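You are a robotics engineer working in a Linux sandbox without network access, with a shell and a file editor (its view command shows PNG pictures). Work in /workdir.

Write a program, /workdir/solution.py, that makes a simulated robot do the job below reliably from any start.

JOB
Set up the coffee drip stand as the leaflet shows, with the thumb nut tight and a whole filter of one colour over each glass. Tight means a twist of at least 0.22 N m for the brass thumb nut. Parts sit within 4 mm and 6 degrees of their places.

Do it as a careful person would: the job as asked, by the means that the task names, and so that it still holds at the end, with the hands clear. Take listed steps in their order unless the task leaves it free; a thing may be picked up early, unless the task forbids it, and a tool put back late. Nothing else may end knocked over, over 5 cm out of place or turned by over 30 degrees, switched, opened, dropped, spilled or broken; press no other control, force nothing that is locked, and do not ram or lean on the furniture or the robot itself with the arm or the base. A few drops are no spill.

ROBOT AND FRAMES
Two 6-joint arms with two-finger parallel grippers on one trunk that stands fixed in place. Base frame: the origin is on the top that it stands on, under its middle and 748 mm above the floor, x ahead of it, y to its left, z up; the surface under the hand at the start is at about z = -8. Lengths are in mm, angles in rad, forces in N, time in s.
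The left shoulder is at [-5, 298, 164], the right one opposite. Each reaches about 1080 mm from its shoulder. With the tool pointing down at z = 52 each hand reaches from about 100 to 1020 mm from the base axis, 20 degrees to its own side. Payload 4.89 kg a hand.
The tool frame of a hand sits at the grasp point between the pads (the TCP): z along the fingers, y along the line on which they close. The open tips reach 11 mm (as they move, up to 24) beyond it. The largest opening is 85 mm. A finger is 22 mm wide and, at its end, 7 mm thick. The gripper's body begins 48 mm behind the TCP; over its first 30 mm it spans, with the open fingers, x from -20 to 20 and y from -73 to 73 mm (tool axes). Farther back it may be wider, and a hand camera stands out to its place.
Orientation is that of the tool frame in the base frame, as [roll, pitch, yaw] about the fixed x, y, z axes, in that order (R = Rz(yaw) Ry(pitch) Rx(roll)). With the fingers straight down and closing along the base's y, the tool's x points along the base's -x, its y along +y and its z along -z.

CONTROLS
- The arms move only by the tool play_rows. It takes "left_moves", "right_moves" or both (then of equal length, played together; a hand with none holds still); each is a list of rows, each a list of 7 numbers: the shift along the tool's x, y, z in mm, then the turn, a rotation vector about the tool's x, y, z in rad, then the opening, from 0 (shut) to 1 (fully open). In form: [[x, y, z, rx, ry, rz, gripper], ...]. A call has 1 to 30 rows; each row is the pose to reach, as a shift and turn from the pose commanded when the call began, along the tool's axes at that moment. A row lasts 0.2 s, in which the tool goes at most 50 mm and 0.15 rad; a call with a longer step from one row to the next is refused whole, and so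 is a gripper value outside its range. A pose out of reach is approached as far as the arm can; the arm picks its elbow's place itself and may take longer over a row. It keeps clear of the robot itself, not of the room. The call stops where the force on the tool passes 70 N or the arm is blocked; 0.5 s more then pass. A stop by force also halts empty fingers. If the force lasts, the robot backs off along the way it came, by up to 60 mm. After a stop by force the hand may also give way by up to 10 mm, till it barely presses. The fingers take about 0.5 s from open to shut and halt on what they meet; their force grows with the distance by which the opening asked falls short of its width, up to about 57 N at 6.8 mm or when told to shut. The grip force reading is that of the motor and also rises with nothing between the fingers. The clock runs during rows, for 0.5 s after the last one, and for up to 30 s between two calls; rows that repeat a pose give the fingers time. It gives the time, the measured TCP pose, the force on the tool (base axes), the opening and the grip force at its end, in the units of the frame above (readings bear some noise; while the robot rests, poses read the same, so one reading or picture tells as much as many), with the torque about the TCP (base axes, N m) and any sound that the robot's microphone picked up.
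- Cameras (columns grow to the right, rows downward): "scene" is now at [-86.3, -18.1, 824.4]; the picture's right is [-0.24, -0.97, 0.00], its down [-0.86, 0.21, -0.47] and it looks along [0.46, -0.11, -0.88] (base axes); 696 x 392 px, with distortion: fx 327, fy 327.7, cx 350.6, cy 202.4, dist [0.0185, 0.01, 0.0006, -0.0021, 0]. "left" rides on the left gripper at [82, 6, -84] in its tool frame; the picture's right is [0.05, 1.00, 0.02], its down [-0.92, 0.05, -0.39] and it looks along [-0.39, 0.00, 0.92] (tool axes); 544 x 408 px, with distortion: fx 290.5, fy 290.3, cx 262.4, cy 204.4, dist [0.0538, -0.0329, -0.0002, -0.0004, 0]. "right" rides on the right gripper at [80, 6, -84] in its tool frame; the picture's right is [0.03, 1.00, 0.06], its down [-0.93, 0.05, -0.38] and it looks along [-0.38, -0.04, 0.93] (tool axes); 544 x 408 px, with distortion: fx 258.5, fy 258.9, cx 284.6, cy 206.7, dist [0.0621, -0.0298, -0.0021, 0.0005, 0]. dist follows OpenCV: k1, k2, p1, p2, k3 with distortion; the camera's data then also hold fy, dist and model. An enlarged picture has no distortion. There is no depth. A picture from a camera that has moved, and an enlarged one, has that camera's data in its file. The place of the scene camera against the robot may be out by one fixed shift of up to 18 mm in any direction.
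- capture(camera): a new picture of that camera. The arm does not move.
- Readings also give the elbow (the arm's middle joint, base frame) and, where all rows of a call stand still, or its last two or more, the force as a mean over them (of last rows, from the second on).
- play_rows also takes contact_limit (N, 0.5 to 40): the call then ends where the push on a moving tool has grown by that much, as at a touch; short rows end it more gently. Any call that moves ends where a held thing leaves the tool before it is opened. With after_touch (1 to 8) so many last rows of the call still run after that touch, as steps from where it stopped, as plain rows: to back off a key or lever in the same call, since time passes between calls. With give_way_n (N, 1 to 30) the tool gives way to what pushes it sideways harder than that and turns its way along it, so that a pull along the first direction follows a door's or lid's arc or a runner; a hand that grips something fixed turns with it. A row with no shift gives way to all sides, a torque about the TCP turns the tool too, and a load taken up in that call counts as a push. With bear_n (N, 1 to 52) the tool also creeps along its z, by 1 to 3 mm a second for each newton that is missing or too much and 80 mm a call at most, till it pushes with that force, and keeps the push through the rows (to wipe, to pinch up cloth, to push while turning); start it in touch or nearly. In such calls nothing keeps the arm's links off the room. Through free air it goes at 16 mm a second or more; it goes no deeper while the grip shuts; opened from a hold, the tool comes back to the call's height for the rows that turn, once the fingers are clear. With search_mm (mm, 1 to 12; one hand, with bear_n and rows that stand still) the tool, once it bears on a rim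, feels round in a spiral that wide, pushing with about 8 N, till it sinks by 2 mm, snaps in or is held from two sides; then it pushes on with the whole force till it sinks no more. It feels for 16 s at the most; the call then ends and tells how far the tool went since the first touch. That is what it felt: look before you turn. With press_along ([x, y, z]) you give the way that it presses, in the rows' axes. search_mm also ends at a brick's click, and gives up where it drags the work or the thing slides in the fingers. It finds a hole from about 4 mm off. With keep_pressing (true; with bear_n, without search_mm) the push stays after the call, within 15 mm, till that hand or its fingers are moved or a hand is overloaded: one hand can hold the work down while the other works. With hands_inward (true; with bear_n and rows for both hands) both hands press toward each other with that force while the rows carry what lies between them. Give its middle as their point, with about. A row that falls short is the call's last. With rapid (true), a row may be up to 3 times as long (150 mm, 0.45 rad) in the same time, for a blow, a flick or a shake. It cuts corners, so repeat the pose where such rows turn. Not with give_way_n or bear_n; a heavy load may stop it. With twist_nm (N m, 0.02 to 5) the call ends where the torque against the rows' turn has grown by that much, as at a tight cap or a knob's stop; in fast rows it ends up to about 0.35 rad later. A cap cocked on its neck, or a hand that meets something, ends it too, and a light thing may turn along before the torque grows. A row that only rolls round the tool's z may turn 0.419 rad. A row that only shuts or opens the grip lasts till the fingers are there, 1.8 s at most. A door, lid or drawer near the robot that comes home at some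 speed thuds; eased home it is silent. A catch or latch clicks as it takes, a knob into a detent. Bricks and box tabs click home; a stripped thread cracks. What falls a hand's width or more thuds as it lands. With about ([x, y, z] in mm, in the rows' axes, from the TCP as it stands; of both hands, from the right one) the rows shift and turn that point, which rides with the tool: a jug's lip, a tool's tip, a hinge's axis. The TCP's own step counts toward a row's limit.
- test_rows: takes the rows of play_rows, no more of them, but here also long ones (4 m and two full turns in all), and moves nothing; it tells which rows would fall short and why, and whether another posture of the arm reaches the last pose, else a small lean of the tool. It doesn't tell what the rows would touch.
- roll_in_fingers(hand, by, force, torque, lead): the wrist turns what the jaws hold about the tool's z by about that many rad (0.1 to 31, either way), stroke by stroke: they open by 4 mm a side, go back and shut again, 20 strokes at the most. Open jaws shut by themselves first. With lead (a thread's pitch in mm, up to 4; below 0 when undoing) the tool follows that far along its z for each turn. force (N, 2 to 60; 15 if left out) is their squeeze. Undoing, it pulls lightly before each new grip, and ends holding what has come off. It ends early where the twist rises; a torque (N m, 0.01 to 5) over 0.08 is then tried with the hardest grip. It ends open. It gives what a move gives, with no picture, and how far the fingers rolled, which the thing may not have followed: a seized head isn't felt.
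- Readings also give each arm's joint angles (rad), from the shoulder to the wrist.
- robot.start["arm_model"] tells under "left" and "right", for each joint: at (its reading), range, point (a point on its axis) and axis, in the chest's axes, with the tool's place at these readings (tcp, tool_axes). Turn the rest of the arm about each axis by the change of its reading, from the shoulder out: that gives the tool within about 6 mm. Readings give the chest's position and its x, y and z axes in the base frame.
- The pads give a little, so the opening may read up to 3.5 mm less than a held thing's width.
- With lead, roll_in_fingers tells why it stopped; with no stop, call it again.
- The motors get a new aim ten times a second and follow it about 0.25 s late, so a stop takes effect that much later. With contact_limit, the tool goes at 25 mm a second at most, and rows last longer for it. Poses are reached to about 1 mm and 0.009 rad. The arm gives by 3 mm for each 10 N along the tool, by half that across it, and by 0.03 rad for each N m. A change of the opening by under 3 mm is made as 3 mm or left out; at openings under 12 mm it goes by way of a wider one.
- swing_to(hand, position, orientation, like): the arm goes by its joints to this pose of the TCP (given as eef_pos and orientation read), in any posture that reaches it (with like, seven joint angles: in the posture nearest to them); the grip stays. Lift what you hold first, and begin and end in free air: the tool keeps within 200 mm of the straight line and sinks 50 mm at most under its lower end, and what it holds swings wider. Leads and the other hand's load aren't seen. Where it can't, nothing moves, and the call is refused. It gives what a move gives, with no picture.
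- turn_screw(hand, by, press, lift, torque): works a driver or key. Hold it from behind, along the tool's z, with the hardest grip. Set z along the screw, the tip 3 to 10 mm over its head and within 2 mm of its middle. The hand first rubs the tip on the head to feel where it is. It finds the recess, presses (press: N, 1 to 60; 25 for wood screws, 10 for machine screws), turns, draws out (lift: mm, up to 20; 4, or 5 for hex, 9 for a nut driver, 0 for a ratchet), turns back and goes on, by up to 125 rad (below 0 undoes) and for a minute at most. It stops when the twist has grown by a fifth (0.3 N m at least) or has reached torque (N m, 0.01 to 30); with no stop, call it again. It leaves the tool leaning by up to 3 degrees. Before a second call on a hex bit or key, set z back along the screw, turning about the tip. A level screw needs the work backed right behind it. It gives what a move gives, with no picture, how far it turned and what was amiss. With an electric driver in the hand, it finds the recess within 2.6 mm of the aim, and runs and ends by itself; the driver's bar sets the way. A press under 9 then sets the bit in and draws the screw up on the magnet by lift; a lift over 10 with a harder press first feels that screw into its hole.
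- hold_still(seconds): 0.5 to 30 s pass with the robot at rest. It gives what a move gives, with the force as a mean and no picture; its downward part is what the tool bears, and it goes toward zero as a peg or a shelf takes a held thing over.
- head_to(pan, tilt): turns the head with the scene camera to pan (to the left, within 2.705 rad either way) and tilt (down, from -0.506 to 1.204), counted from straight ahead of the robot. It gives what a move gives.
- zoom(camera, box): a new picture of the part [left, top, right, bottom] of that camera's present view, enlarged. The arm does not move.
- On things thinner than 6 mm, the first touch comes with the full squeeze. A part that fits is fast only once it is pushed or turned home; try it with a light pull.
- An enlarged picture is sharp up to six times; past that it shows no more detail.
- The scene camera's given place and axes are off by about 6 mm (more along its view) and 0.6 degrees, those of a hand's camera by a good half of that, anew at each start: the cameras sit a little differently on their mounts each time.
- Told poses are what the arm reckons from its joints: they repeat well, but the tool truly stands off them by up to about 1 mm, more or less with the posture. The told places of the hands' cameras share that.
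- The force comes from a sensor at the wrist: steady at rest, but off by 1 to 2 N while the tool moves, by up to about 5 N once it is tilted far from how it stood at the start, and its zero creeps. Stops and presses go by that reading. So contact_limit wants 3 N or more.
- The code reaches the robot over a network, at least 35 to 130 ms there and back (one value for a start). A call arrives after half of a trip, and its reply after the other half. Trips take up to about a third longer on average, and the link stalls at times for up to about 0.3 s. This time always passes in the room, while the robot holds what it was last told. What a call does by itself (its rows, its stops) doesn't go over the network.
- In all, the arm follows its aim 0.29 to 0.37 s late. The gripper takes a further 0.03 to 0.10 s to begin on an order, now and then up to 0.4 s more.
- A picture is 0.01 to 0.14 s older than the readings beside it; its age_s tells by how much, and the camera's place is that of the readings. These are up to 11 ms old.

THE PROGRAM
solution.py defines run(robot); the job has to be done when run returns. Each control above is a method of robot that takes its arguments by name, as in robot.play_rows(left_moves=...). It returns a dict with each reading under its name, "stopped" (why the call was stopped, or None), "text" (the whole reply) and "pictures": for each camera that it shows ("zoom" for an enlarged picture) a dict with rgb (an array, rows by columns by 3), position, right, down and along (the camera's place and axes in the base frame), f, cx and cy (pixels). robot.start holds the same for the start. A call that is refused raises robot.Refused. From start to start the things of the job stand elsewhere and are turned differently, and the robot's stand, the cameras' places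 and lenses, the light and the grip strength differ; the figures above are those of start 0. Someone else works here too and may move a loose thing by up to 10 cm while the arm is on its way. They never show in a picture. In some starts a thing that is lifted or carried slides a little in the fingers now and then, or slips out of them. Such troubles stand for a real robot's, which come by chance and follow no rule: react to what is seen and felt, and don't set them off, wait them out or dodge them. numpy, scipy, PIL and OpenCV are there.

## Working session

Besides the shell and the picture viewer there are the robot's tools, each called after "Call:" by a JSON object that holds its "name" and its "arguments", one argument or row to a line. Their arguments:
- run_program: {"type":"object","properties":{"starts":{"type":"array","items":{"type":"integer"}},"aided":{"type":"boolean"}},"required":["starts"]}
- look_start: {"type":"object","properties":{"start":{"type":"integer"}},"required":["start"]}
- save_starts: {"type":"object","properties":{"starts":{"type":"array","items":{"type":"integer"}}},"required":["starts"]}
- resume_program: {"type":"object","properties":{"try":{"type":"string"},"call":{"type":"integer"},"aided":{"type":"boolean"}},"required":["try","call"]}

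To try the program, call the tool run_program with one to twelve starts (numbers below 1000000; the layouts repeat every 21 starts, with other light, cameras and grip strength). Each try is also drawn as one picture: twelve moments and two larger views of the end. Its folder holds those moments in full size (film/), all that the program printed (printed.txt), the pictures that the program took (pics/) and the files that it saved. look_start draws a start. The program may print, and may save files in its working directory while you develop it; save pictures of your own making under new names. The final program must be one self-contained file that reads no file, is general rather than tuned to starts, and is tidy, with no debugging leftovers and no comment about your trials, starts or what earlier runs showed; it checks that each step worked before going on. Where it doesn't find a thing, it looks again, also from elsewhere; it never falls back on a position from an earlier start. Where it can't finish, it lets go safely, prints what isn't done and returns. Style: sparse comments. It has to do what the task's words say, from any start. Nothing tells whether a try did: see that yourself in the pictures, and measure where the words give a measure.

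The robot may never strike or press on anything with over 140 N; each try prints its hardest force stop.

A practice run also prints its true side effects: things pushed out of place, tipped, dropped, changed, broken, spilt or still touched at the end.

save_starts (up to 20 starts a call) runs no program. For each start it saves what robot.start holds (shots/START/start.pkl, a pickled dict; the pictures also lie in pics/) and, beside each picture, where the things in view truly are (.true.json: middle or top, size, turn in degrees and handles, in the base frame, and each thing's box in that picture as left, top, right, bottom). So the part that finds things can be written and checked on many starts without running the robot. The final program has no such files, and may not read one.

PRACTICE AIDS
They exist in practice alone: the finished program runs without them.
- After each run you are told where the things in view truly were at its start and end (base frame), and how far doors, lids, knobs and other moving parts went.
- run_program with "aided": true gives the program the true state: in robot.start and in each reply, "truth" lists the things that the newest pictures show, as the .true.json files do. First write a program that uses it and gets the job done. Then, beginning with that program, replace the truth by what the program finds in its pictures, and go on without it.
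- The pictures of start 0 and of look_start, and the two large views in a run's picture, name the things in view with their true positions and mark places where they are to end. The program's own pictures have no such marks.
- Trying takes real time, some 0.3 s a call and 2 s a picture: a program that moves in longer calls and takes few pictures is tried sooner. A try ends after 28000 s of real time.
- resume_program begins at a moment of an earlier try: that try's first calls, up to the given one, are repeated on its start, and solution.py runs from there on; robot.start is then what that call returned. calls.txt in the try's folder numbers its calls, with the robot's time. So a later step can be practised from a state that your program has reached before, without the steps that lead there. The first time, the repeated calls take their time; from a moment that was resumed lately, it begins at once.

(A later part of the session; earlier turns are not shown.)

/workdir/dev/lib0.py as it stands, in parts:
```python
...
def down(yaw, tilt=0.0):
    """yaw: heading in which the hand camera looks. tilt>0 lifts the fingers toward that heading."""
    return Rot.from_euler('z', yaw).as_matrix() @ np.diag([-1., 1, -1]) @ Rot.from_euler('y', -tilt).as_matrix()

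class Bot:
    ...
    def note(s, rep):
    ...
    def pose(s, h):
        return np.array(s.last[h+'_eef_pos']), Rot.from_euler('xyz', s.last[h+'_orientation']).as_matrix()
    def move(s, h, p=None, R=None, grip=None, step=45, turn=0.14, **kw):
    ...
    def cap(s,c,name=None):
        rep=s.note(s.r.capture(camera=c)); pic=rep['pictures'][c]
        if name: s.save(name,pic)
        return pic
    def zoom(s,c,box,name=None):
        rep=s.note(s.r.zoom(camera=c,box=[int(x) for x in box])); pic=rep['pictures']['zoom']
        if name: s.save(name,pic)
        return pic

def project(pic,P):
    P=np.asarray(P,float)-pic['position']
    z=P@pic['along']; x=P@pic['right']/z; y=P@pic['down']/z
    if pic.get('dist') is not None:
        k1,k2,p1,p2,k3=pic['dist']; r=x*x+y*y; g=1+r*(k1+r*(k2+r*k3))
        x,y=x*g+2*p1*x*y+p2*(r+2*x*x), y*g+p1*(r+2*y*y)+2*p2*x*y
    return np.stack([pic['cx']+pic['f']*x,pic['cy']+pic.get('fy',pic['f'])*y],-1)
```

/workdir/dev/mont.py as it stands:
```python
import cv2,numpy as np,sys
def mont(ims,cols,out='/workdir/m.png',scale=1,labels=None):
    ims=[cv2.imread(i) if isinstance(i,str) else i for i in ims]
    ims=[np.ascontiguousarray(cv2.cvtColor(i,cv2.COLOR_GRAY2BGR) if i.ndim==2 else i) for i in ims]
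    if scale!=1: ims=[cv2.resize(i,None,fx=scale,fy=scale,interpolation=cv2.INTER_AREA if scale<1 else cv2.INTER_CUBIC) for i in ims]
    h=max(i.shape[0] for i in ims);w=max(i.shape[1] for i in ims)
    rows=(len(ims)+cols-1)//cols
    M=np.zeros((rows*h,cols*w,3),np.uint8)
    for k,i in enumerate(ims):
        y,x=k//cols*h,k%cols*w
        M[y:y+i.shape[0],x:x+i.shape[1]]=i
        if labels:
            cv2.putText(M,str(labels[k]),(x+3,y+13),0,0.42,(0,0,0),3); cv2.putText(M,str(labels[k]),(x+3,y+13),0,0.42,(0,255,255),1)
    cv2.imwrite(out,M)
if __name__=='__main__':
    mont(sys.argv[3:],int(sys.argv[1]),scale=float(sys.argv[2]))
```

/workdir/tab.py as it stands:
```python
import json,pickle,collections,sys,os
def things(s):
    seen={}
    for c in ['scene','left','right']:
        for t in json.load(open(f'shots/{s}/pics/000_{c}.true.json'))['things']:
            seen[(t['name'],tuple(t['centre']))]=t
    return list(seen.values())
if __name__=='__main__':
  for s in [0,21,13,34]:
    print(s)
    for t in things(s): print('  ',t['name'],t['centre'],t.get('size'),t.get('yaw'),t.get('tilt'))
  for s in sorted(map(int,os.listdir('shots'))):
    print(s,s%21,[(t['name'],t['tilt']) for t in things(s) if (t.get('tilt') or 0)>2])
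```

```bash
cd /workdir/dev; cat > ex2.py <<'E'

def ext(w): return 11+np.sqrt(57.15**2-(w/2-5)**2)-43.1
def run(robot):
    b=Bot(robot)
    b.move('left',[330,120,330],down(0))
    R=down(np.pi/2,np.radians(67))
    cam=np.array([80,6,-84.])
    C=np.array([330,-130,320.])
    b.move('right',[400,-600,360],down(0.8))
    b.move('right',C-R@cam,R)
    print(b.last['right_joint angles'],b.last['right_eef_pos'],C-R@cam)
    def side(tag,c,rad):
        pic=b.cap('right')
        u=project(pic,c); r=pic['f']*rad/np.linalg.norm(c-pic['position'])
        b.zoom('right',[u[0]-r*4/3,u[1]-r,u[0]+r*4/3,u[1]+r],tag)
    for w in (85,60,30,14):
        b.move('left',[330,200,270],down(-np.pi/2),grip=w/85); b.move('left')
        print(w,b.last['left_finger_gap'])
        side(f'g{w}',np.array([330,200,330.]),100)
        b.cap('left',f'self{w}')
    b.move('left',[330,200,270],down(0),grip=60/85); b.move('left')
    side('gside',np.array([310,200,350.]),130)
    T=dict(b.truth)
    gl=min(('glass0','glass1'),key=lambda k:-T[k]['centre'][1])
    for n,tag,w,op,dep,yaw in [('red phin saucer','sau',60,76,6,0),('red phin chamber','cha',55,72,20,0),('red phin press','pre',14,30,14,0),('red phin lid','lid',15,30,12,-1.2),(gl,'gla',60,76,25,-0.0),('brass thumb nut','nut',32,44,12,0.78)]:
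        c=np.array(T[n]['centre']); z=T[n]['foot_top_z'][1]-dep+ext(w)
        b.move('left',[c[0],c[1],130],down(yaw),grip=op/85)
        b.move('left',[c[0],c[1],z],down(yaw),contact_limit=6)
        b.cap('left',tag+'_pre')
        b.move('left',grip=(w-4)/85)
        print(tag,b.last['left_eef_pos'],b.last['left_finger_gap'],b.last['left_finger_force'],b.last['left_force'])
        b.move('left',[c[0],c[1],200],down(yaw))
        b.move('left',[330,80,320+z-c[2]],down(0))
        print(tag,b.last['left_eef_pos'],b.last['left_finger_gap'],b.last['left_finger_force'],b.last['left_force'])
        side(tag,np.array([330,80,320.]),45)
        b.cap('left',tag+'_held')
        b.move('left',[330,50,420+z-c[2]],down(0))
        side(tag+'_u',np.array([330,50,420.]),45)
        b.move('left',[c[0],c[1],200],down(yaw))
        b.move('left',[c[0],c[1],z+10],down(yaw),step=25)
        r=b.move('left',[c[0],c[1],z-3],down(yaw),contact_limit=4,step=2)
        print(tag,b.last['left_eef_pos'],b.last['left_force'],z)
        b.move('left',grip=op/85)
        b.move('left',[c[0],c[1],130],down(yaw))
    print(r['text'])
E
cat lib0.py ex2.py > ../solution.py
```

```text
(no output)
```

Call:
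{"name": "run_program", "arguments": {
  "starts": [0],
  "aided": true
}}

```text
start 0: the program crashed; ended at 40 s after 39 calls; force stops 0; side effects: phs plate red is still touched; picture: runs/006_start0/film.png
truly, at the start (base frame, mm): phin stand base middle [446.0, -154.0, 65.0], turned 97.0 degrees; filter bridge middle [234.0, -168.0, -1.0], turned 5.0 degrees; green phin saucer middle [340.0, -410.0, 6.0], turned -168.0 degrees; green phin chamber middle [306.0, -593.0, 23.0], turned 66.0 degrees; green phin press middle [423.0, -604.0, 11.0], turned 12.0 degrees; green phin lid middle [269.0, -466.0, 11.0], turned -96.0 degrees; tasting glass middle [361.0, -537.0, 37.0], turned 62.0 degrees; red phin saucer middle [271.0, 55.0, 6.0], turned -168.0 degrees; red phin chamber middle [303.0, 224.0, 23.0], turned -124.0 degrees; red phin press middle [332.0, 137.0, 11.0], turned 25.0 degrees; red phin lid middle [226.0, 139.0, 11.0], turned 67.0 degrees; tasting glass middle [200.0, 223.0, 37.0], turned -42.0 degrees; brass thumb nut middle [242.0, 265.0, 5.0], turned -167.0 degrees; drip stand leaflet middle [627.0, -90.0, 125.0], turned -84.0 degrees; yellow t-shirt middle [596.0, 345.0, 39.0], its own corners (two of the hem, then the upper outer ends) [[673.0, 304.0, -6.0], [641.0, 362.0, -7.0], [566.0, 454.0, -7.0], [672.0, 386.0, -7.0]], the middle of its top edge [596.0, 401.0, 64.0], 12% lying open
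truly, at the end (base frame, mm): phin stand base middle [446.0, -154.0, 65.0], turned 97.0 degrees; filter bridge middle [234.0, -168.0, -1.0], turned 5.0 degrees; green phin saucer middle [340.0, -410.0, 6.0], turned -168.0 degrees; green phin chamber middle [306.0, -593.0, 23.0], turned 66.0 degrees; green phin press middle [423.0, -604.0, 11.0], turned 12.0 degrees; green phin lid middle [269.0, -466.0, 11.0], turned -96.0 degrees; tasting glass middle [361.0, -537.0, 37.0], turned 62.0 degrees; red phin saucer middle [329.0, 50.0, 419.0], turned -168.0 degrees; red phin chamber middle [303.0, 224.0, 23.0], turned -124.0 degrees; red phin press middle [332.0, 137.0, 11.0], turned 25.0 degrees; red phin lid middle [226.0, 139.0, 11.0], turned 67.0 degrees; tasting glass middle [200.0, 223.0, 37.0], turned -42.0 degrees; brass thumb nut middle [242.0, 265.0, 5.0], turned -167.0 degrees; drip stand leaflet middle [627.0, -90.0, 125.0], turned -84.0 degrees; slate parts tray middle [264.0, 155.0, -2.0], turned -72.0 degrees
[0.143, -0.401, 0.0, 2.316, 2.246, 0.429, -1.211] [336.0, -22.4, 360.5] [336.         -21.41910203 360.81897348]
85 85.2
60 60.5
30 30.5
14 14.4
sau [270.4, 54.6, 29.9] 62.4 34.3 [0.0, -0.2, 0.5]
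sau [330.3, 79.9, 343.8] 62.4 34.0 [0.1, 0.0, -0.3]
Traceback (most recent call last):
  File "solution.py", line 94, in run
    side(tag+'_u',np.array([330,50,420.]),45)
    ~~~~^^^^^^^^^^^^^^^^^^^^^^^^^^^^^^^^^^^^^
  File "solution.py", line 71, in side
    b.zoom('right',[u[0]-r*4/3,u[1]-r,u[0]+r*4/3,u[1]+r],tag)
    ~~~~~~^^^^^^^^^^^^^^^^^^^^^^^^^^^^^^^^^^^^^^^^^^^^^^^^^^^
  File "solution.py", line 46, in zoom
    rep=s.note(s.r.zoom(camera=c,box=[int(x) for x in box])); pic=rep['pictures']['zoom']
               ~~~~~~~~^^^^^^^^^^^^^^^^^^^^^^^^^^^^^^^^^^^^
Refused: 410 is not a number from 0 to 408
```

```bash
cd /workdir/dev; sed -i 's/box=\[int(x) for x in box\]/box=[int(x) for x in np.clip(box,0,[696,392]*2 if c=="scene" else [544,408]*2)]/' lib0.py; sed -i 's/\[330,50,420+z/[330,90,400+z/; s/\[330,50,420.\]/[330,90,400.]/' ex2.py; cat lib0.py ex2.py > ../solution.py
```

```text
(no output)
```

Call:
{"name": "run_program", "arguments": {
  "starts": [0],
  "aided": true
}}

```text
start 0: the program ran to its end; ended at 156 s after 129 calls; force stops 0; side effects: none; picture: runs/007_start0/film.png
truly, at the start (base frame, mm): phin stand base middle [446.0, -154.0, 65.0], turned 97.0 degrees; filter bridge middle [234.0, -168.0, -1.0], turned 5.0 degrees; green phin saucer middle [340.0, -410.0, 6.0], turned -168.0 degrees; green phin chamber middle [306.0, -593.0, 23.0], turned 66.0 degrees; green phin press middle [423.0, -604.0, 11.0], turned 12.0 degrees; green phin lid middle [269.0, -466.0, 11.0], turned -96.0 degrees; tasting glass middle [361.0, -537.0, 37.0], turned 62.0 degrees; red phin saucer middle [271.0, 55.0, 6.0], turned -168.0 degrees; red phin chamber middle [303.0, 224.0, 23.0], turned -124.0 degrees; red phin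 press middle [332.0, 137.0, 11.0], turned 25.0 degrees; red phin lid middle [226.0, 139.0, 11.0], turned 67.0 degrees; tasting glass middle [200.0, 223.0, 37.0], turned -42.0 degrees; brass thumb nut middle [242.0, 265.0, 5.0], turned -167.0 degrees; drip stand leaflet middle [627.0, -90.0, 125.0], turned -84.0 degrees; yellow t-shirt middle [596.0, 345.0, 39.0], its own corners (two of the hem, then the upper outer ends) [[673.0, 304.0, -6.0], [641.0, 362.0, -7.0], [566.0, 454.0, -7.0], [672.0, 386.0, -7.0]], the middle of its top edge [596.0, 401.0, 64.0], 12% lying open
truly, at the end (base frame, mm): phin stand base middle [446.0, -154.0, 65.0], turned 97.0 degrees; filter bridge middle [234.0, -168.0, -1.0], turned 5.0 degrees; green phin saucer middle [340.0, -410.0, 6.0], turned -168.0 degrees; green phin chamber middle [306.0, -593.0, 23.0], turned 66.0 degrees; green phin press middle [423.0, -604.0, 11.0], turned 12.0 degrees; green phin lid middle [269.0, -466.0, 11.0], turned -96.0 degrees; tasting glass middle [361.0, -537.0, 37.0], turned 62.0 degrees; red phin saucer middle [270.0, 55.0, 6.0], turned -168.0 degrees; red phin chamber middle [303.0, 224.0, 23.0], turned -124.0 degrees; red phin press middle [333.0, 137.0, 11.0], turned 25.0 degrees; red phin lid middle [226.0, 139.0, 11.0], turned 68.0 degrees; tasting glass middle [201.0, 223.0, 37.0], turned -42.0 degrees; brass thumb nut middle [242.0, 265.0, 5.0], turned -167.0 degrees; slate parts tray middle [264.0, 155.0, -2.0], turned -72.0 degrees; yellow t-shirt middle [596.0, 345.0, 39.0], its own corners (two of the hem, then the upper outer ends) [[673.0, 304.0, -6.0], [641.0, 362.0, -7.0], [566.0, 454.0, -7.0], [672.0, 386.0, -7.0]], the middle of its top edge [596.0, 401.0, 64.0], 12% lying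 open; drip stand leaflet middle [627.0, -90.0, 125.0], turned -84.0 degrees
he tool got
sau [271.0, 54.6, 29.7] [0.4, 0.1, 0.6] 29.291852467098323
cha [303.0, 224.6, 50.8] 53.5 16.4 [0.6, -0.2, -0.2]
cha [331.5, 79.7, 346.4] 53.5 16.4 [0.2, 0.1, -0.2]
stopped stopped in row 7 (left hand): the force on the tool changed by as much as was asked; the commanded pose now lies on the row's line, as far along as the tool got
cha [303.4, 223.7, 51.0] [0.0, 0.5, 1.1] 50.43448867172878
pre [332.0, 137.0, 36.2] 13.7 19.5 [-0.1, -0.1, 0.2]
pre [329.9, 79.9, 345.0] 13.7 20.0 [0.0, 0.2, -0.9]
stopped stopped in row 7 (left hand): the force on the tool changed by as much as was asked; the commanded pose now lies on the row's line, as far along as the tool got
pre [332.4, 137.1, 36.1] [0.5, 0.5, 0.7] 36.01499365315555
lid [225.9, 139.3, 39.4] 14.9 23.3 [0.8, -0.7, -0.3]
lid [331.0, 79.7, 347.6] 14.9 22.9 [0.6, 0.2, -1.0]
stopped stopped in row 7 (left hand): the force on the tool changed by as much as was asked; the commanded pose now lies on the row's line, as far along as the tool got
lid [226.7, 139.1, 39.4] [0.3, -0.4, 0.3] 38.995293151012014
gla [199.8, 223.2, 72.1] 60.5 27.1 [-0.4, 0.6, 3.7]
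gla [329.9, 80.2, 354.2] 60.5 27.1 [0.1, 0.6, -1.9]
stopped stopped in row 7 (left hand): the force on the tool changed by as much as was asked; the commanded pose now lies on the row's line, as far along as the tool got
gla [200.5, 223.0, 72.1] [0.9, 0.3, 0.3] 71.29185246709832
nut [242.1, 265.4, 39.9] 28.3 0.1 [-0.2, -0.2, -0.3]
nut [330.7, 78.1, 338.6] 28.3 0.0 [0.6, 0.6, -0.4]
nut [241.5, 265.1, 39.8] [0.0, -0.2, 0.2] 24.98139174449934
t: 153.2
left_eef_pos: [241.5, 265.1, 39.8]
left_orientation: [-3.141, -0.002, -2.363]
left_force: [0.0, -0.2, 0.2]
left_wrist_torque: [0.02, 0.0, 0.03]
left_finger_gap: 28.3
left_finger_force: 0.1
left_joint angles: [0.108, -0.483, 0.0, 2.773, 2.288, 1.569, 0.887]
left_elbow: [-137.0, 434.1, 540.1]
left hand out of reach, approached as far as the arm can: row 2 (row 2: the arm would meet the robot's body; short by 4.0 mm and 0.0 rad)
right_eef_pos: [336.4, -22.3, 360.3]
right_orientation: [-3.139, 1.171, -1.571]
right_force: [2.4, -4.6, -0.2]
right_wrist_torque: [0.21, 0.14, 0.35]
right_finger_gap: 85.2
right_finger_force: 0.0
right_joint angles: [0.141, -0.4, 0.0, 2.32, 2.253, 0.426, -1.208]
right_elbow: [-105.2, -437.2, 554.9]
left joints allow a turn about the tool's z of: [3.84, 0.0]
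chest position: [-0.2, -0.1, 164.1]
chest axes: [[1.0, 0.0, 0.0], [0.0, 1.0, 0.0], [0.0, 0.0, 1.0]]
head pan, tilt: [-0.241, 1.079]
```

```bash
cd /workdir/runs/007_start0; python3 - <<'E'
import sys; sys.path.insert(0,'/workdir/dev')
from mont import *
import pickle
# rectify each side view onto the vertical plane through the part's axis, 5 px per mm
from lib0 import *
def rect(tag,y,cx,cz,half,ppm,step):
    d=pickle.load(open(tag+'.pkl','rb')); pic=d['pic']
    xs=cx+np.arange(-half*ppm*5//4,half*ppm*5//4)/ppm; zs=cz-np.arange(-half*ppm,half*ppm)/ppm
    X,Z=np.meshgrid(xs,zs); uv=project(pic,np.stack([X,np.full_like(X,y),Z],-1)).astype(np.float32)
    im=cv2.remap(pic['rgb'][...,::-1].copy(),uv[...,0],uv[...,1],cv2.INTER_CUBIC)
    im=(255*(im/255.)**0.6).astype(np.uint8)
    for k in range(-20,21):
        for j in range(-20,21):
            cv2.circle(im,(int(len(xs)/2+k*step*ppm),int(len(zs)/2+j*step*ppm)),1 if k or j else 3,(255,255,0),-1)
    return im
mont([rect(t,80,330,320,42,5,10) for t in ['sau','cha','pre','lid','gla']]+[rect(t+'_u',90,330,400,42,5,10) for t in ['sau','cha','lid','gla']],3)
mont([rect(t,200,330,330,100,2,20) for t in ['g85','g60','g30','g14']]+[rect('gside',200,310,350,125,2,20),'self30.png','sau_held.png','pre_held.png','gla_held.png'],3,'/workdir/m1.png')
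E
```

```text
(no output)
```

View /workdir/m.png

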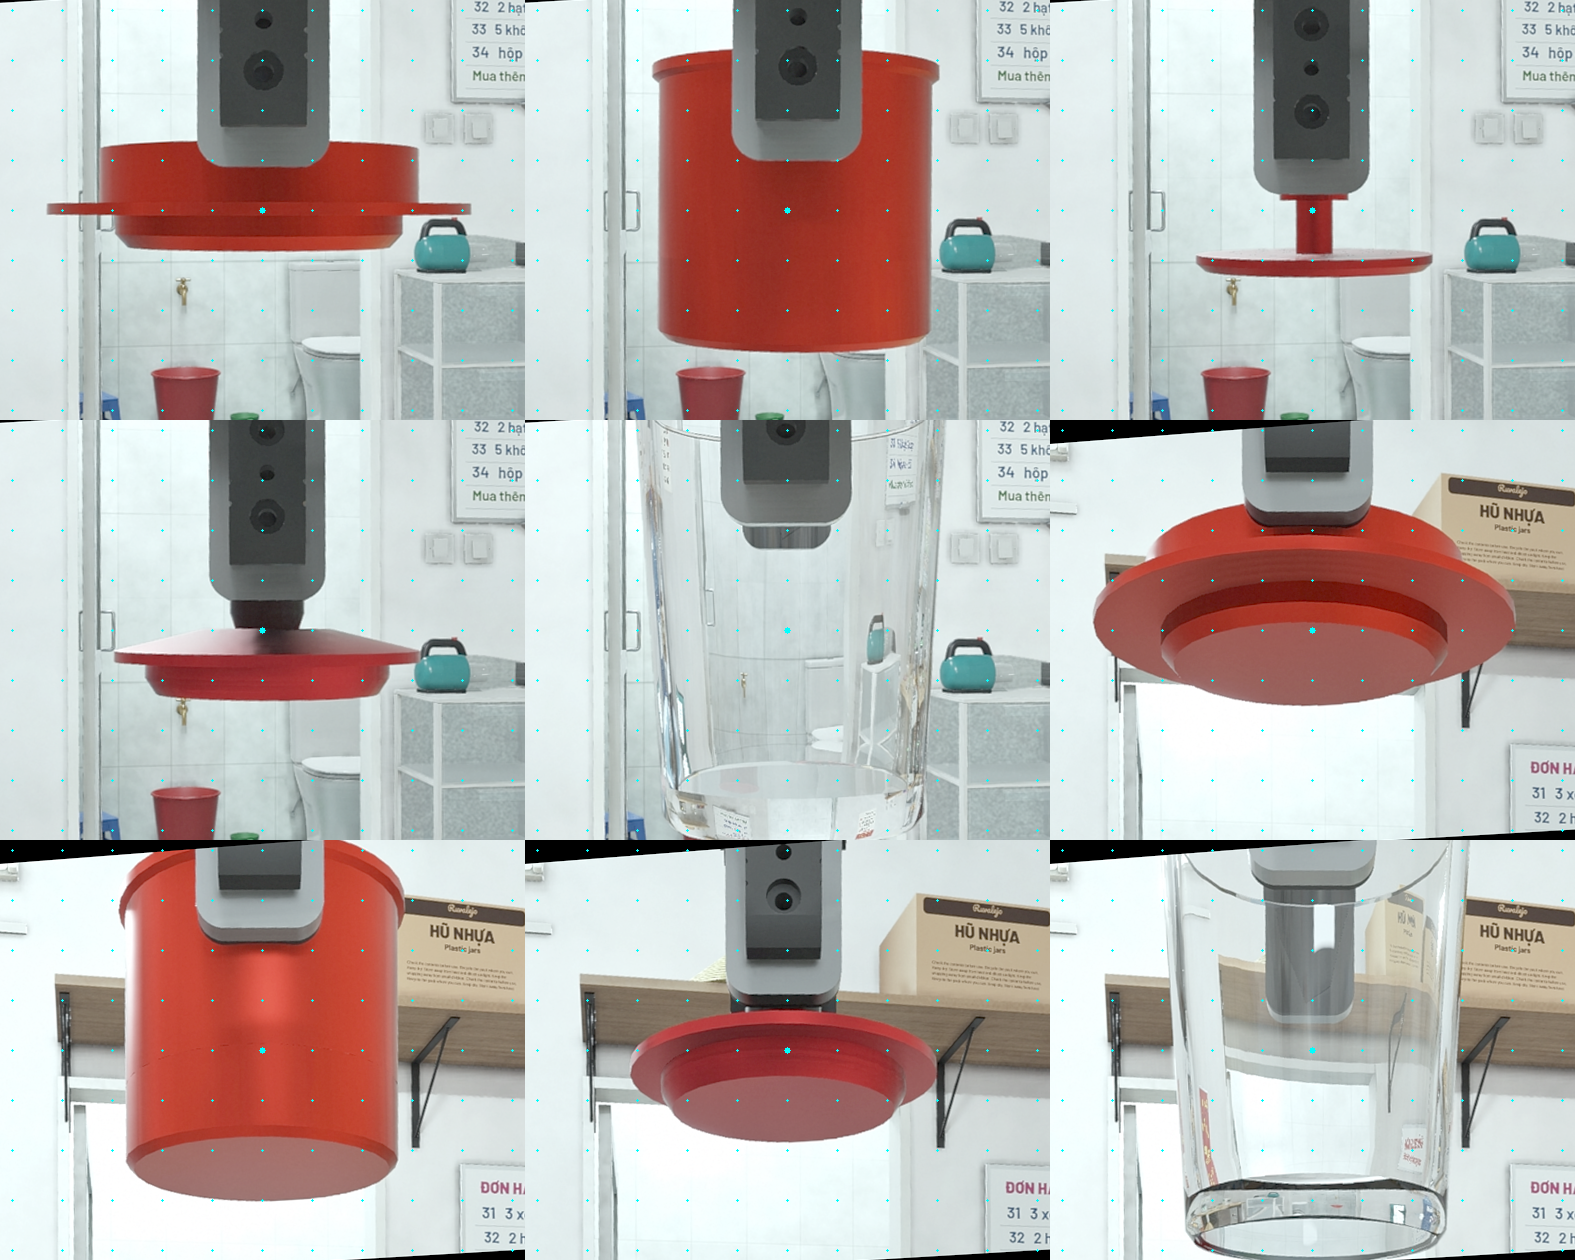

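View /workdir/m1.png

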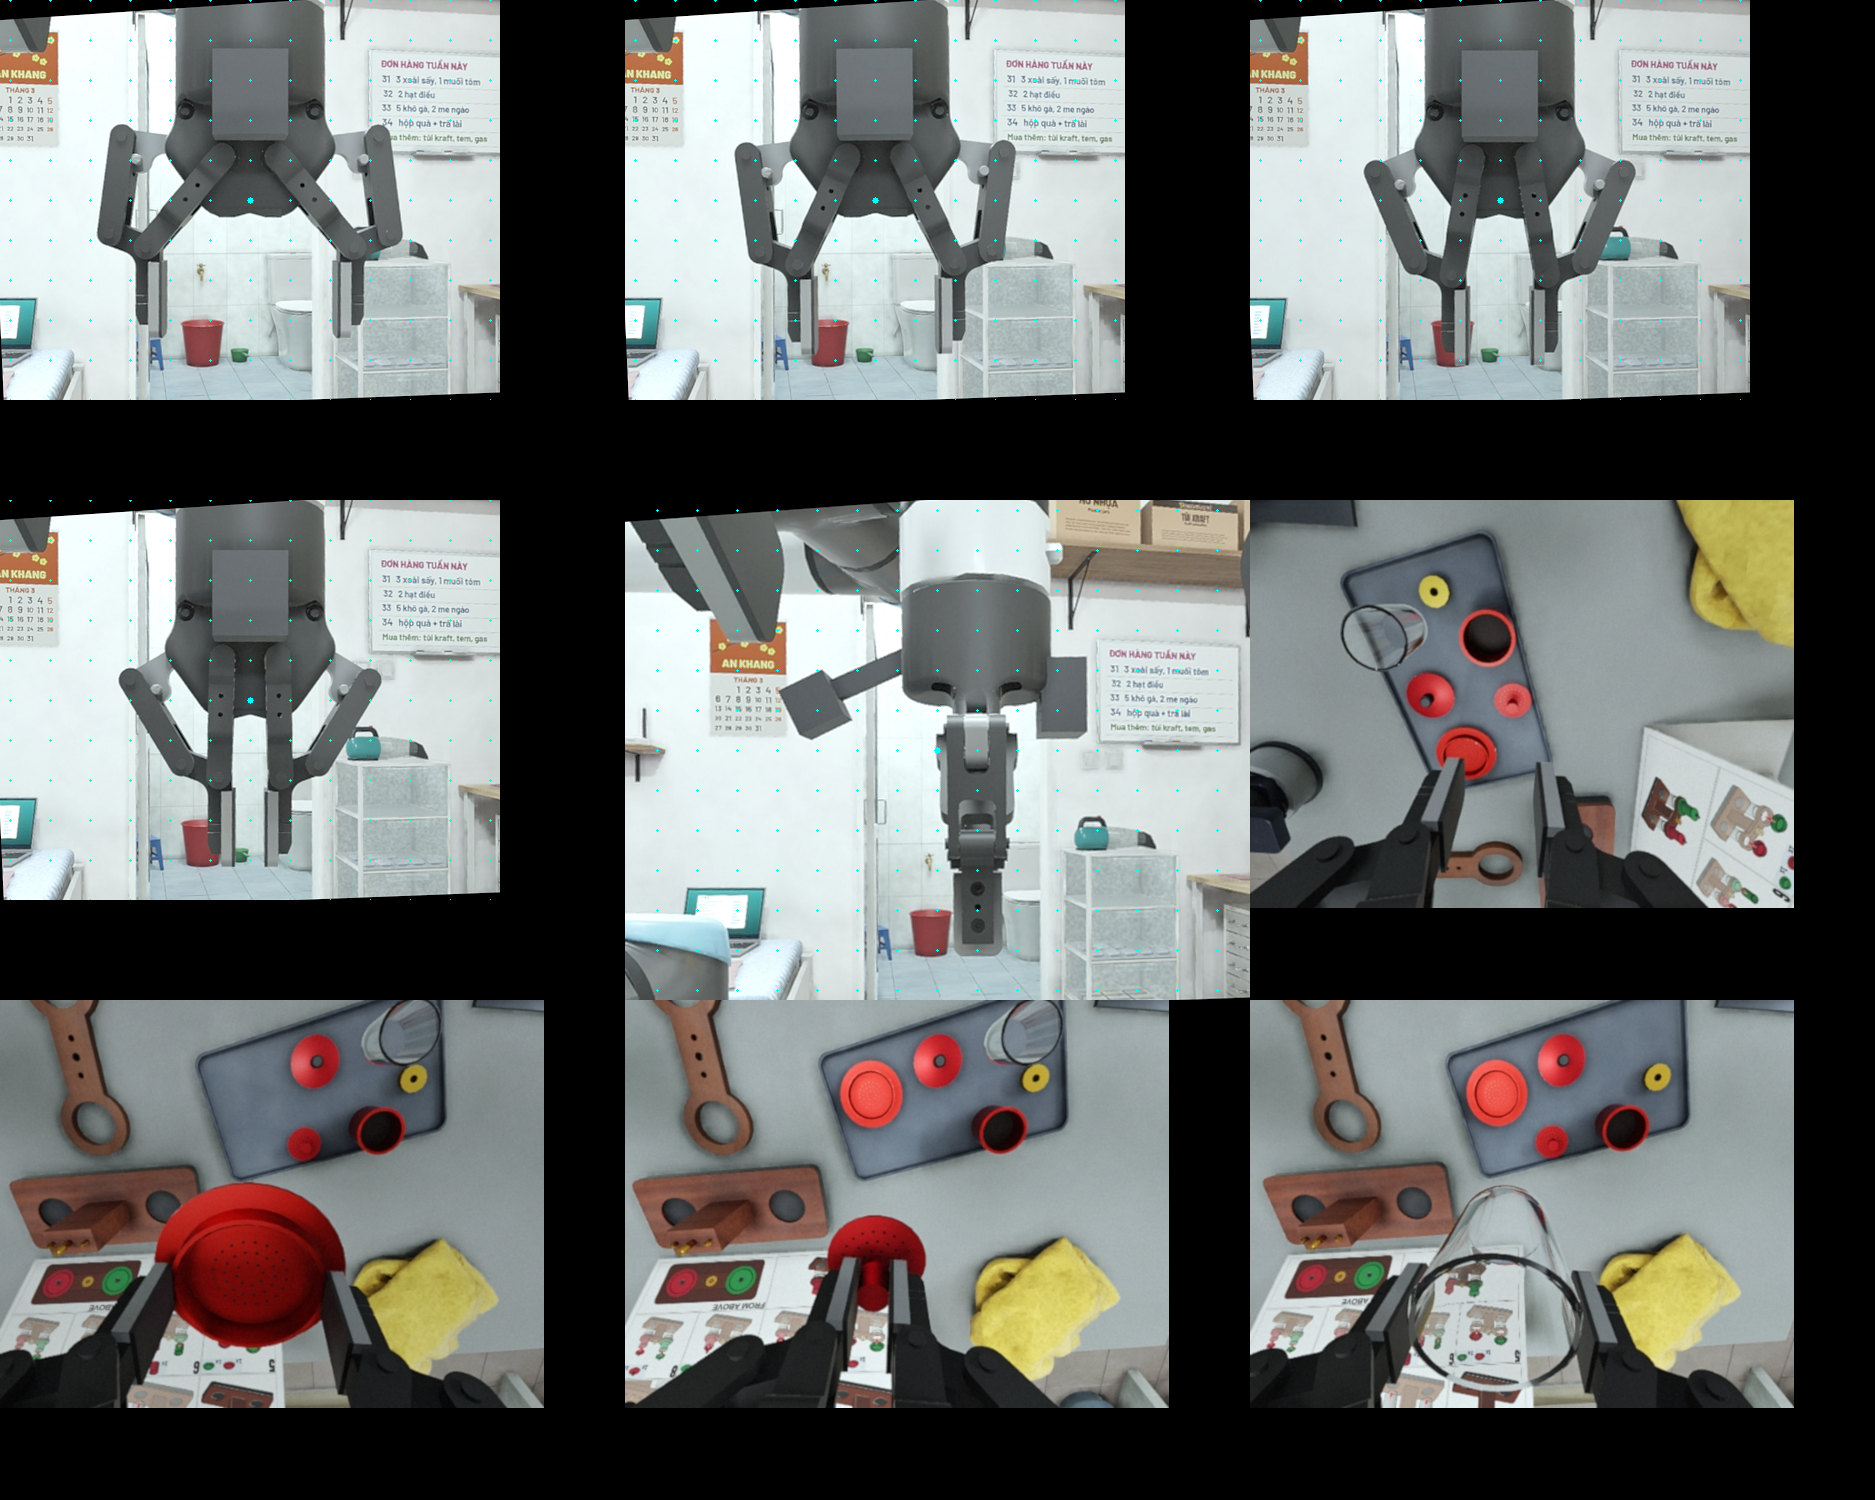

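```bash
cd /workdir; ls -la --time-style=full-iso runs/007_start0/solution.py runs/007_start0/film.png solution.py
python3 - <<'E'
from tab import *
import numpy as np
for s in range(21):
    T={}
    for q in (s,s+21):
        if q<40:
            for t in things(q):
                k=t['name']
                if k=='tasting glass': k+=str(round(t['centre'][1]/60))
                T.setdefault(k,t)
    out=[]
    for k,t in T.items():
        if not any(w in k for w in('phin','glass','nut','bridge')): continue
        c=np.array(t['centre'][:2]); dl=np.linalg.norm(c-[60,420]); dr=np.linalg.norm(c-[60,-420])
        if not(290<dl<780 or 290<dr<780) or c[0]<100: out.append(f"{k.replace(' phin','')}{c.astype(int).tolist()} {dl:.0f}/{dr:.0f}")
    print(s,sum(any(w in k for w in('phin','glass','nut','bridge')) for k in T),out)
E
python3 - <<'E'
import sys; sys.path.insert(0,'/workdir/dev')
from lib0 import *
from mont import *
def plane(f,o,a,b,w,h,ppm,step=10):
    pic=pickle.load(open('/workdir/runs/005_start0/'+f+'.pkl','rb'))['pic']
    U,V=np.meshgrid(np.arange(-w*ppm,w*ppm)/ppm,np.arange(-h*ppm,h*ppm)/ppm)
    uv=project(pic,np.array(o)+U[...,None]*a+V[...,None]*b).astype(np.float32)
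    im=cv2.remap(pic['rgb'][...,::-1].copy(),uv[...,0],uv[...,1],cv2.INTER_CUBIC)
    for k in range(-20,21):
        for j in range(-20,21): cv2.circle(im,(int(w*ppm+k*step*ppm),int(h*ppm+j*step*ppm)),1 if k or j else 3,(255,255,0),-1)
    return im
s=278/260
def ax(d): d=np.radians(d); return s*np.array([np.cos(d),np.sin(d),0])
mont([plane('base_s',[446,-154,-8+70*s],ax(97),np.array([0,0,-s]),135,75,4),plane('bri',[234,-168,5],ax(5),ax(95),135,50,4)],1)
E
```

```text
-rw-r--r-- 1 agent agent 1591183 1970-01-01 00:00:00.000000000 +0000 runs/007_start0/film.png
-rw-r--r-- 1 agent agent    5040 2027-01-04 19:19:44.447522724 +0000 runs/007_start0/solution.py
-rw-r--r-- 1 agent agent    5040 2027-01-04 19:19:24.240792251 +0000 solution.py
0 13 ['green saucer[340, -410] 876/280', 'green lid[269, -466] 910/214']
1 11 []
2 13 ['green chamber[-2, -175] 598/253', 'green lid[98, -85] 506/337']
3 13 ['red lid[288, 549] 262/995', 'green saucer[287, 403] 228/854']
4 13 ['red saucer[299, 386] 241/841', 'green chamber[11, -105] 527/319', 'green lid[333, 486] 281/946']
5 13 ['red saucer[314, 343] 265/804', 'red chamber[289, 552] 264/999', 'red press[349, 434] 289/902', 'green chamber[246, -348] 790/199', 'green lid[282, 436] 223/884', 'tasting glass-6[326, -363] 827/272']
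6 13 ['green press[295, -413] 866/235', 'green lid[242, -509] 947/203']
7 13 ['red saucer[233, 429] 173/866', 'red chamber[204, 587] 221/1017', 'red press[263, 566] 250/1007', 'brass thumb nut[299, 459] 242/911', 'red lid[195, 520] 168/950']
8 13 ['red saucer[324, -466] 924/268', 'red lid[217, -511] 944/181']
9 12 ['green chamber[71, -194] 614/226', 'red saucer[291, 401] 232/853', 'red lid[269, 524] 233/967']
10 13 ['red saucer[290, 388] 232/840', 'tasting glass10[297, 573] 282/1021', 'green chamber[49, -216] 636/204', 'green lid[281, 475] 228/922']
11 11 ['green chamber[243, -563] 1000/232', 'green press[305, -520] 971/265']
12 13 ['green chamber[66, -146] 566/274', 'tasting glass9[287, 546] 260/992', 'red saucer[319, 335] 273/798', 'red press[314, 445] 255/902', 'tasting glass8[212, 501] 172/933', 'brass thumb nut[223, 611] 251/1044']
13 13 ['red chamber[188, 636] 251/1064', 'tasting glass10[281, 602] 286/1046', 'red lid[183, 561] 187/989']
14 13 ['red saucer[290, 336] 245/790', 'red lid[283, 451] 225/899', 'green chamber[61, -138] 558/282', 'tasting glass9[304, 518] 263/969', 'brass thumb nut[286, 581] 277/1026']
15 13 ['red saucer[282, 358] 230/809', 'red chamber[316, 501] 269/956', 'red press[343, 420] 283/886', 'green lid[-42, -117] 547/320', 'brass thumb nut[285, 449] 227/898']
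16 12 ['green chamber[317, -476] 932/263', 'brass thumb nut[215, 376] 161/811']
17 13 ['green saucer[219, 403] 160/838', 'green chamber[215, 612] 247/1044', 'green press[310, 358] 258/817', 'green lid[-1, -116] 539/310', 'tasting glass9[317, 534] 281/988', 'red lid[212, 495] 169/928']
18 13 ['green lid[59, -130] 550/290', 'red saucer[239, 440] 180/878', 'red press[335, 447] 276/910', 'red lid[255, 561] 241/1000']
19 13 ['green lid[219, -495] 929/176']
20 13 ['red saucer[254, 408] 194/850', 'red chamber[345, 416] 285/883', 'red lid[266, 547] 242/989', 'green chamber[76, -147] 567/273']
```

View /workdir/m.png

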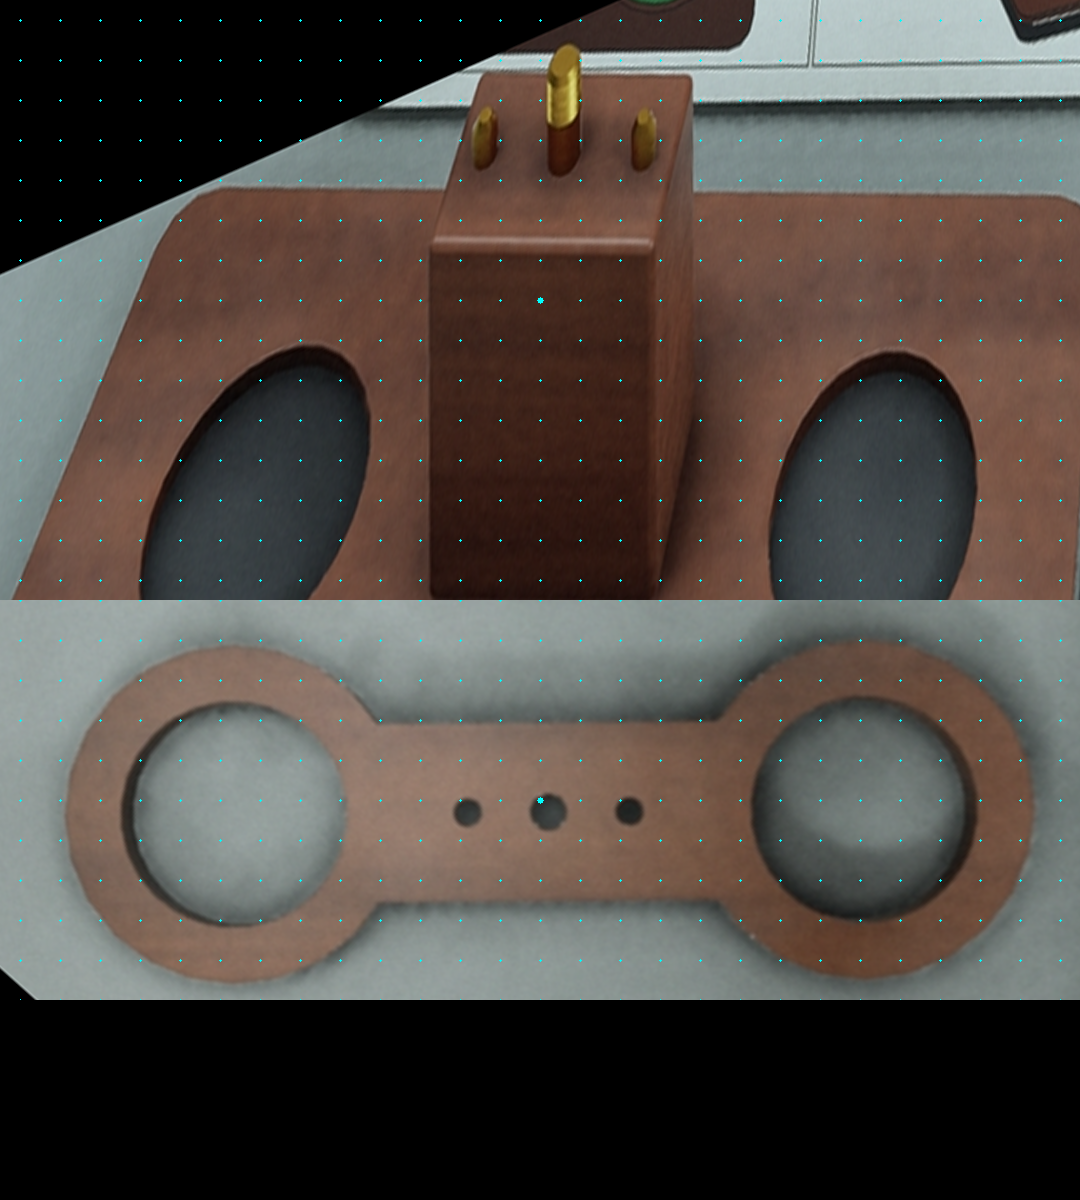

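```bash
cd /workdir/dev; cat > ex3.py <<'E'

def run(robot):
    b=Bot(robot)
    b.move('left',[450,420,200],down(0.3))
    for i in range(3):
        r=b.note(robot.hold_still(seconds=0.5)); print(r['t'],r['left_eef_pos'],r['left_orientation'])
    for d in ([0,0,0],[0.5,0,0],[0.5,0,0],[0.3,0,0],[-0.3,0,0],[-1,0,0],[0,0.3,0],[0,-0.3,0],[0,0,.3],[0,0,-.3],[40,0,0],[0,0,0],[-40,0,0],[0,0,0],[0,40,0],[0,0,0],[0,-40,0],[0,0,0]):
        r=b.note(robot.play_rows(left_moves=[[*d,0,0,0,1]])); print(d,r['t'],r['left_eef_pos'],r['left_orientation'])
    res=[]
    t0=time.time()
    for hd in (0.5,2.0,-1.0,3.0):
        b.move('left',[450,420,200],down(0.5))
        b.move('left',[450,420,200],down(hd))
        p0,R0=b.pose('left')
        for tilt in (0,0.3,0.6,-0.3,-0.6):
            for z in (30,130):
                R=down(hd,tilt); w=Rot.from_matrix(R0.T@R).as_rotvec()
                rs=np.linspace(390,100,30)
                rows=[[*map(float,R0.T@(np.array([60+r,420,z])-p0)),*map(float,w),0.8] for r in rs]
                rep=robot.test_rows(left_moves=rows)
                res.append((hd,tilt,z,rep))
    print(time.time()-t0, robot.hold_still(seconds=0.5)['t'])
    pickle.dump(res,open('res.pkl','wb'))
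E
cat lib0.py ex3.py > ../solution.py
```

```text
(no output)
```

Call:
{"name": "run_program", "arguments": {
  "starts": [0],
  "aided": true
}}

```text
start 0: the program ran to its end; ended at 49 s after 71 calls; force stops 0; side effects: none; picture: runs/008_start0/film.png
truly, at the start (base frame, mm): phin stand base middle [446.0, -154.0, 65.0], turned 97.0 degrees; filter bridge middle [234.0, -168.0, -1.0], turned 5.0 degrees; green phin saucer middle [340.0, -410.0, 6.0], turned -168.0 degrees; green phin chamber middle [306.0, -593.0, 23.0], turned 66.0 degrees; green phin press middle [423.0, -604.0, 11.0], turned 12.0 degrees; green phin lid middle [269.0, -466.0, 11.0], turned -96.0 degrees; tasting glass middle [361.0, -537.0, 37.0], turned 62.0 degrees; red phin saucer middle [271.0, 55.0, 6.0], turned -168.0 degrees; red phin chamber middle [303.0, 224.0, 23.0], turned -124.0 degrees; red phin press middle [332.0, 137.0, 11.0], turned 25.0 degrees; red phin lid middle [226.0, 139.0, 11.0], turned 67.0 degrees; tasting glass middle [200.0, 223.0, 37.0], turned -42.0 degrees; brass thumb nut middle [242.0, 265.0, 5.0], turned -167.0 degrees; drip stand leaflet middle [627.0, -90.0, 125.0], turned -84.0 degrees; yellow t-shirt middle [596.0, 345.0, 39.0], its own corners (two of the hem, then the upper outer ends) [[673.0, 304.0, -6.0], [641.0, 362.0, -7.0], [566.0, 454.0, -7.0], [672.0, 386.0, -7.0]], the middle of its top edge [596.0, 401.0, 64.0], 12% lying open
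truly, at the end (base frame, mm): phin stand base middle [446.0, -154.0, 65.0], turned 97.0 degrees; filter bridge middle [234.0, -168.0, -1.0], turned 5.0 degrees; green phin saucer middle [340.0, -410.0, 6.0], turned -168.0 degrees; green phin chamber middle [306.0, -593.0, 23.0], turned 66.0 degrees; green phin press middle [423.0, -604.0, 11.0], turned 12.0 degrees; green phin lid middle [269.0, -466.0, 11.0], turned -96.0 degrees; tasting glass middle [361.0, -537.0, 37.0], turned 62.0 degrees; red phin saucer middle [271.0, 55.0, 6.0], turned -168.0 degrees; red phin chamber middle [303.0, 224.0, 23.0], turned -124.0 degrees; red phin press middle [332.0, 137.0, 11.0], turned 25.0 degrees; red phin lid middle [226.0, 139.0, 11.0], turned 67.0 degrees; tasting glass middle [200.0, 223.0, 37.0], turned -42.0 degrees; brass thumb nut middle [242.0, 265.0, 5.0], turned -167.0 degrees; yellow t-shirt middle [596.0, 345.0, 39.0], its own corners (two of the hem, then the upper outer ends) [[673.0, 304.0, -6.0], [641.0, 362.0, -7.0], [566.0, 454.0, -7.0], [672.0, 386.0, -7.0]], the middle of its top edge [596.0, 401.0, 64.0], 12% lying open; slate parts tray middle [264.0, 155.0, -2.0], turned -72.0 degrees
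4.0 [449.8, 419.3, 199.9] [3.138, -0.002, -2.845]
5.1 [449.8, 419.3, 199.9] [3.138, -0.002, -2.845]
6.2 [449.8, 419.3, 199.9] [3.138, -0.002, -2.845]
[0, 0, 0] 7.2 [449.8, 419.3, 199.9] [3.138, -0.002, -2.845]
[0.5, 0, 0] 8.2 [449.8, 419.3, 199.9] [3.138, -0.002, -2.845]
[0.5, 0, 0] 9.2 [449.8, 419.3, 199.9] [3.138, -0.002, -2.845]
[0.3, 0, 0] 10.2 [448.4, 419.9, 200.0] [3.138, -0.002, -2.845]
[-0.3, 0, 0] 11.2 [448.4, 419.8, 200.0] [3.138, -0.002, -2.845]
[-1, 0, 0] 12.2 [449.6, 419.6, 199.8] [3.138, -0.002, -2.845]
[0, 0.3, 0] 13.2 [449.5, 419.6, 199.7] [3.138, -0.002, -2.845]
[0, -0.3, 0] 14.2 [449.5, 419.6, 199.7] [3.138, -0.002, -2.845]
[0, 0, 0.3] 15.1 [449.6, 419.6, 199.7] [3.138, -0.002, -2.845]
[0, 0, -0.3] 16.1 [449.6, 419.6, 199.7] [3.138, -0.002, -2.845]
[40, 0, 0] 17.1 [412.1, 407.9, 199.9] [3.138, 0.002, -2.845]
[0, 0, 0] 18.1 [412.3, 408.0, 199.7] [3.138, -0.002, -2.845]
[-40, 0, 0] 19.0 [449.6, 419.4, 199.7] [3.14, -0.004, -2.845]
[0, 0, 0] 20.0 [449.6, 419.5, 199.7] [-3.14, 0.002, -2.843]
[0, 40, 0] 21.0 [437.8, 458.2, 199.6] [-3.138, 0.002, -2.845]
[0, 0, 0] 22.0 [437.8, 457.7, 199.4] [-3.142, 0.002, -2.843]
[0, -40, 0] 23.0 [449.9, 419.5, 199.6] [3.14, 0.002, -2.843]
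[0, 0, 0] 24.0 [449.8, 419.9, 199.6] [-3.14, 0.002, -2.843]
24.07794499397278 49.4
```

```bash
cd /workdir; python3 - <<'E'
import pickle,re
res=pickle.load(open('runs/008_start0/res.pkl','rb'))
print({k:str(v)[:900] for k,v in res[0][3].items() if k not in('truth',)})
print({k:str(v)[:200] for k,v in res[5][3].items() if k not in('truth',)})
E
```

```text
{'stopped': 'None', 'text': "left hand would fall short: row 16, 17, 18, 19, 20, 21, 22, 23, 24, 25, 26, 27, 28, 29, 30 (row 16: the arm would meet the robot's body; short by 9.0 mm and 0.0 rad; no clear posture reaches the last pose from here)", 'left hand would fall short': "row 16, 17, 18, 19, 20, 21, 22, 23, 24, 25, 26, 27, 28, 29, 30 (row 16: the arm would meet the robot's body; short by 9.0 mm and 0.0 rad; no clear posture reaches the last pose from here)", 'pictures': '{}'}
{'stopped': 'None', 'text': "left hand would fall short: row 7, 8, 9, 10, 11, 12, 13, 14, 15, 16, 17, 18, 19, 20, 21, 22, 23, 24, 25, 26, 27, 28, 29, 30 (row 7: the arm would meet the robot's body; short by 12.0 mm and 0.0 rad; n", 'left hand would fall short': "row 7, 8, 9, 10, 11, 12, 13, 14, 15, 16, 17, 18, 19, 20, 21, 22, 23, 24, 25, 26, 27, 28, 29, 30 (row 7: the arm would meet the robot's body; short by 12.0 mm and 0.0 rad; no clear posture reaches the ", 'pictures': '{}'}
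```

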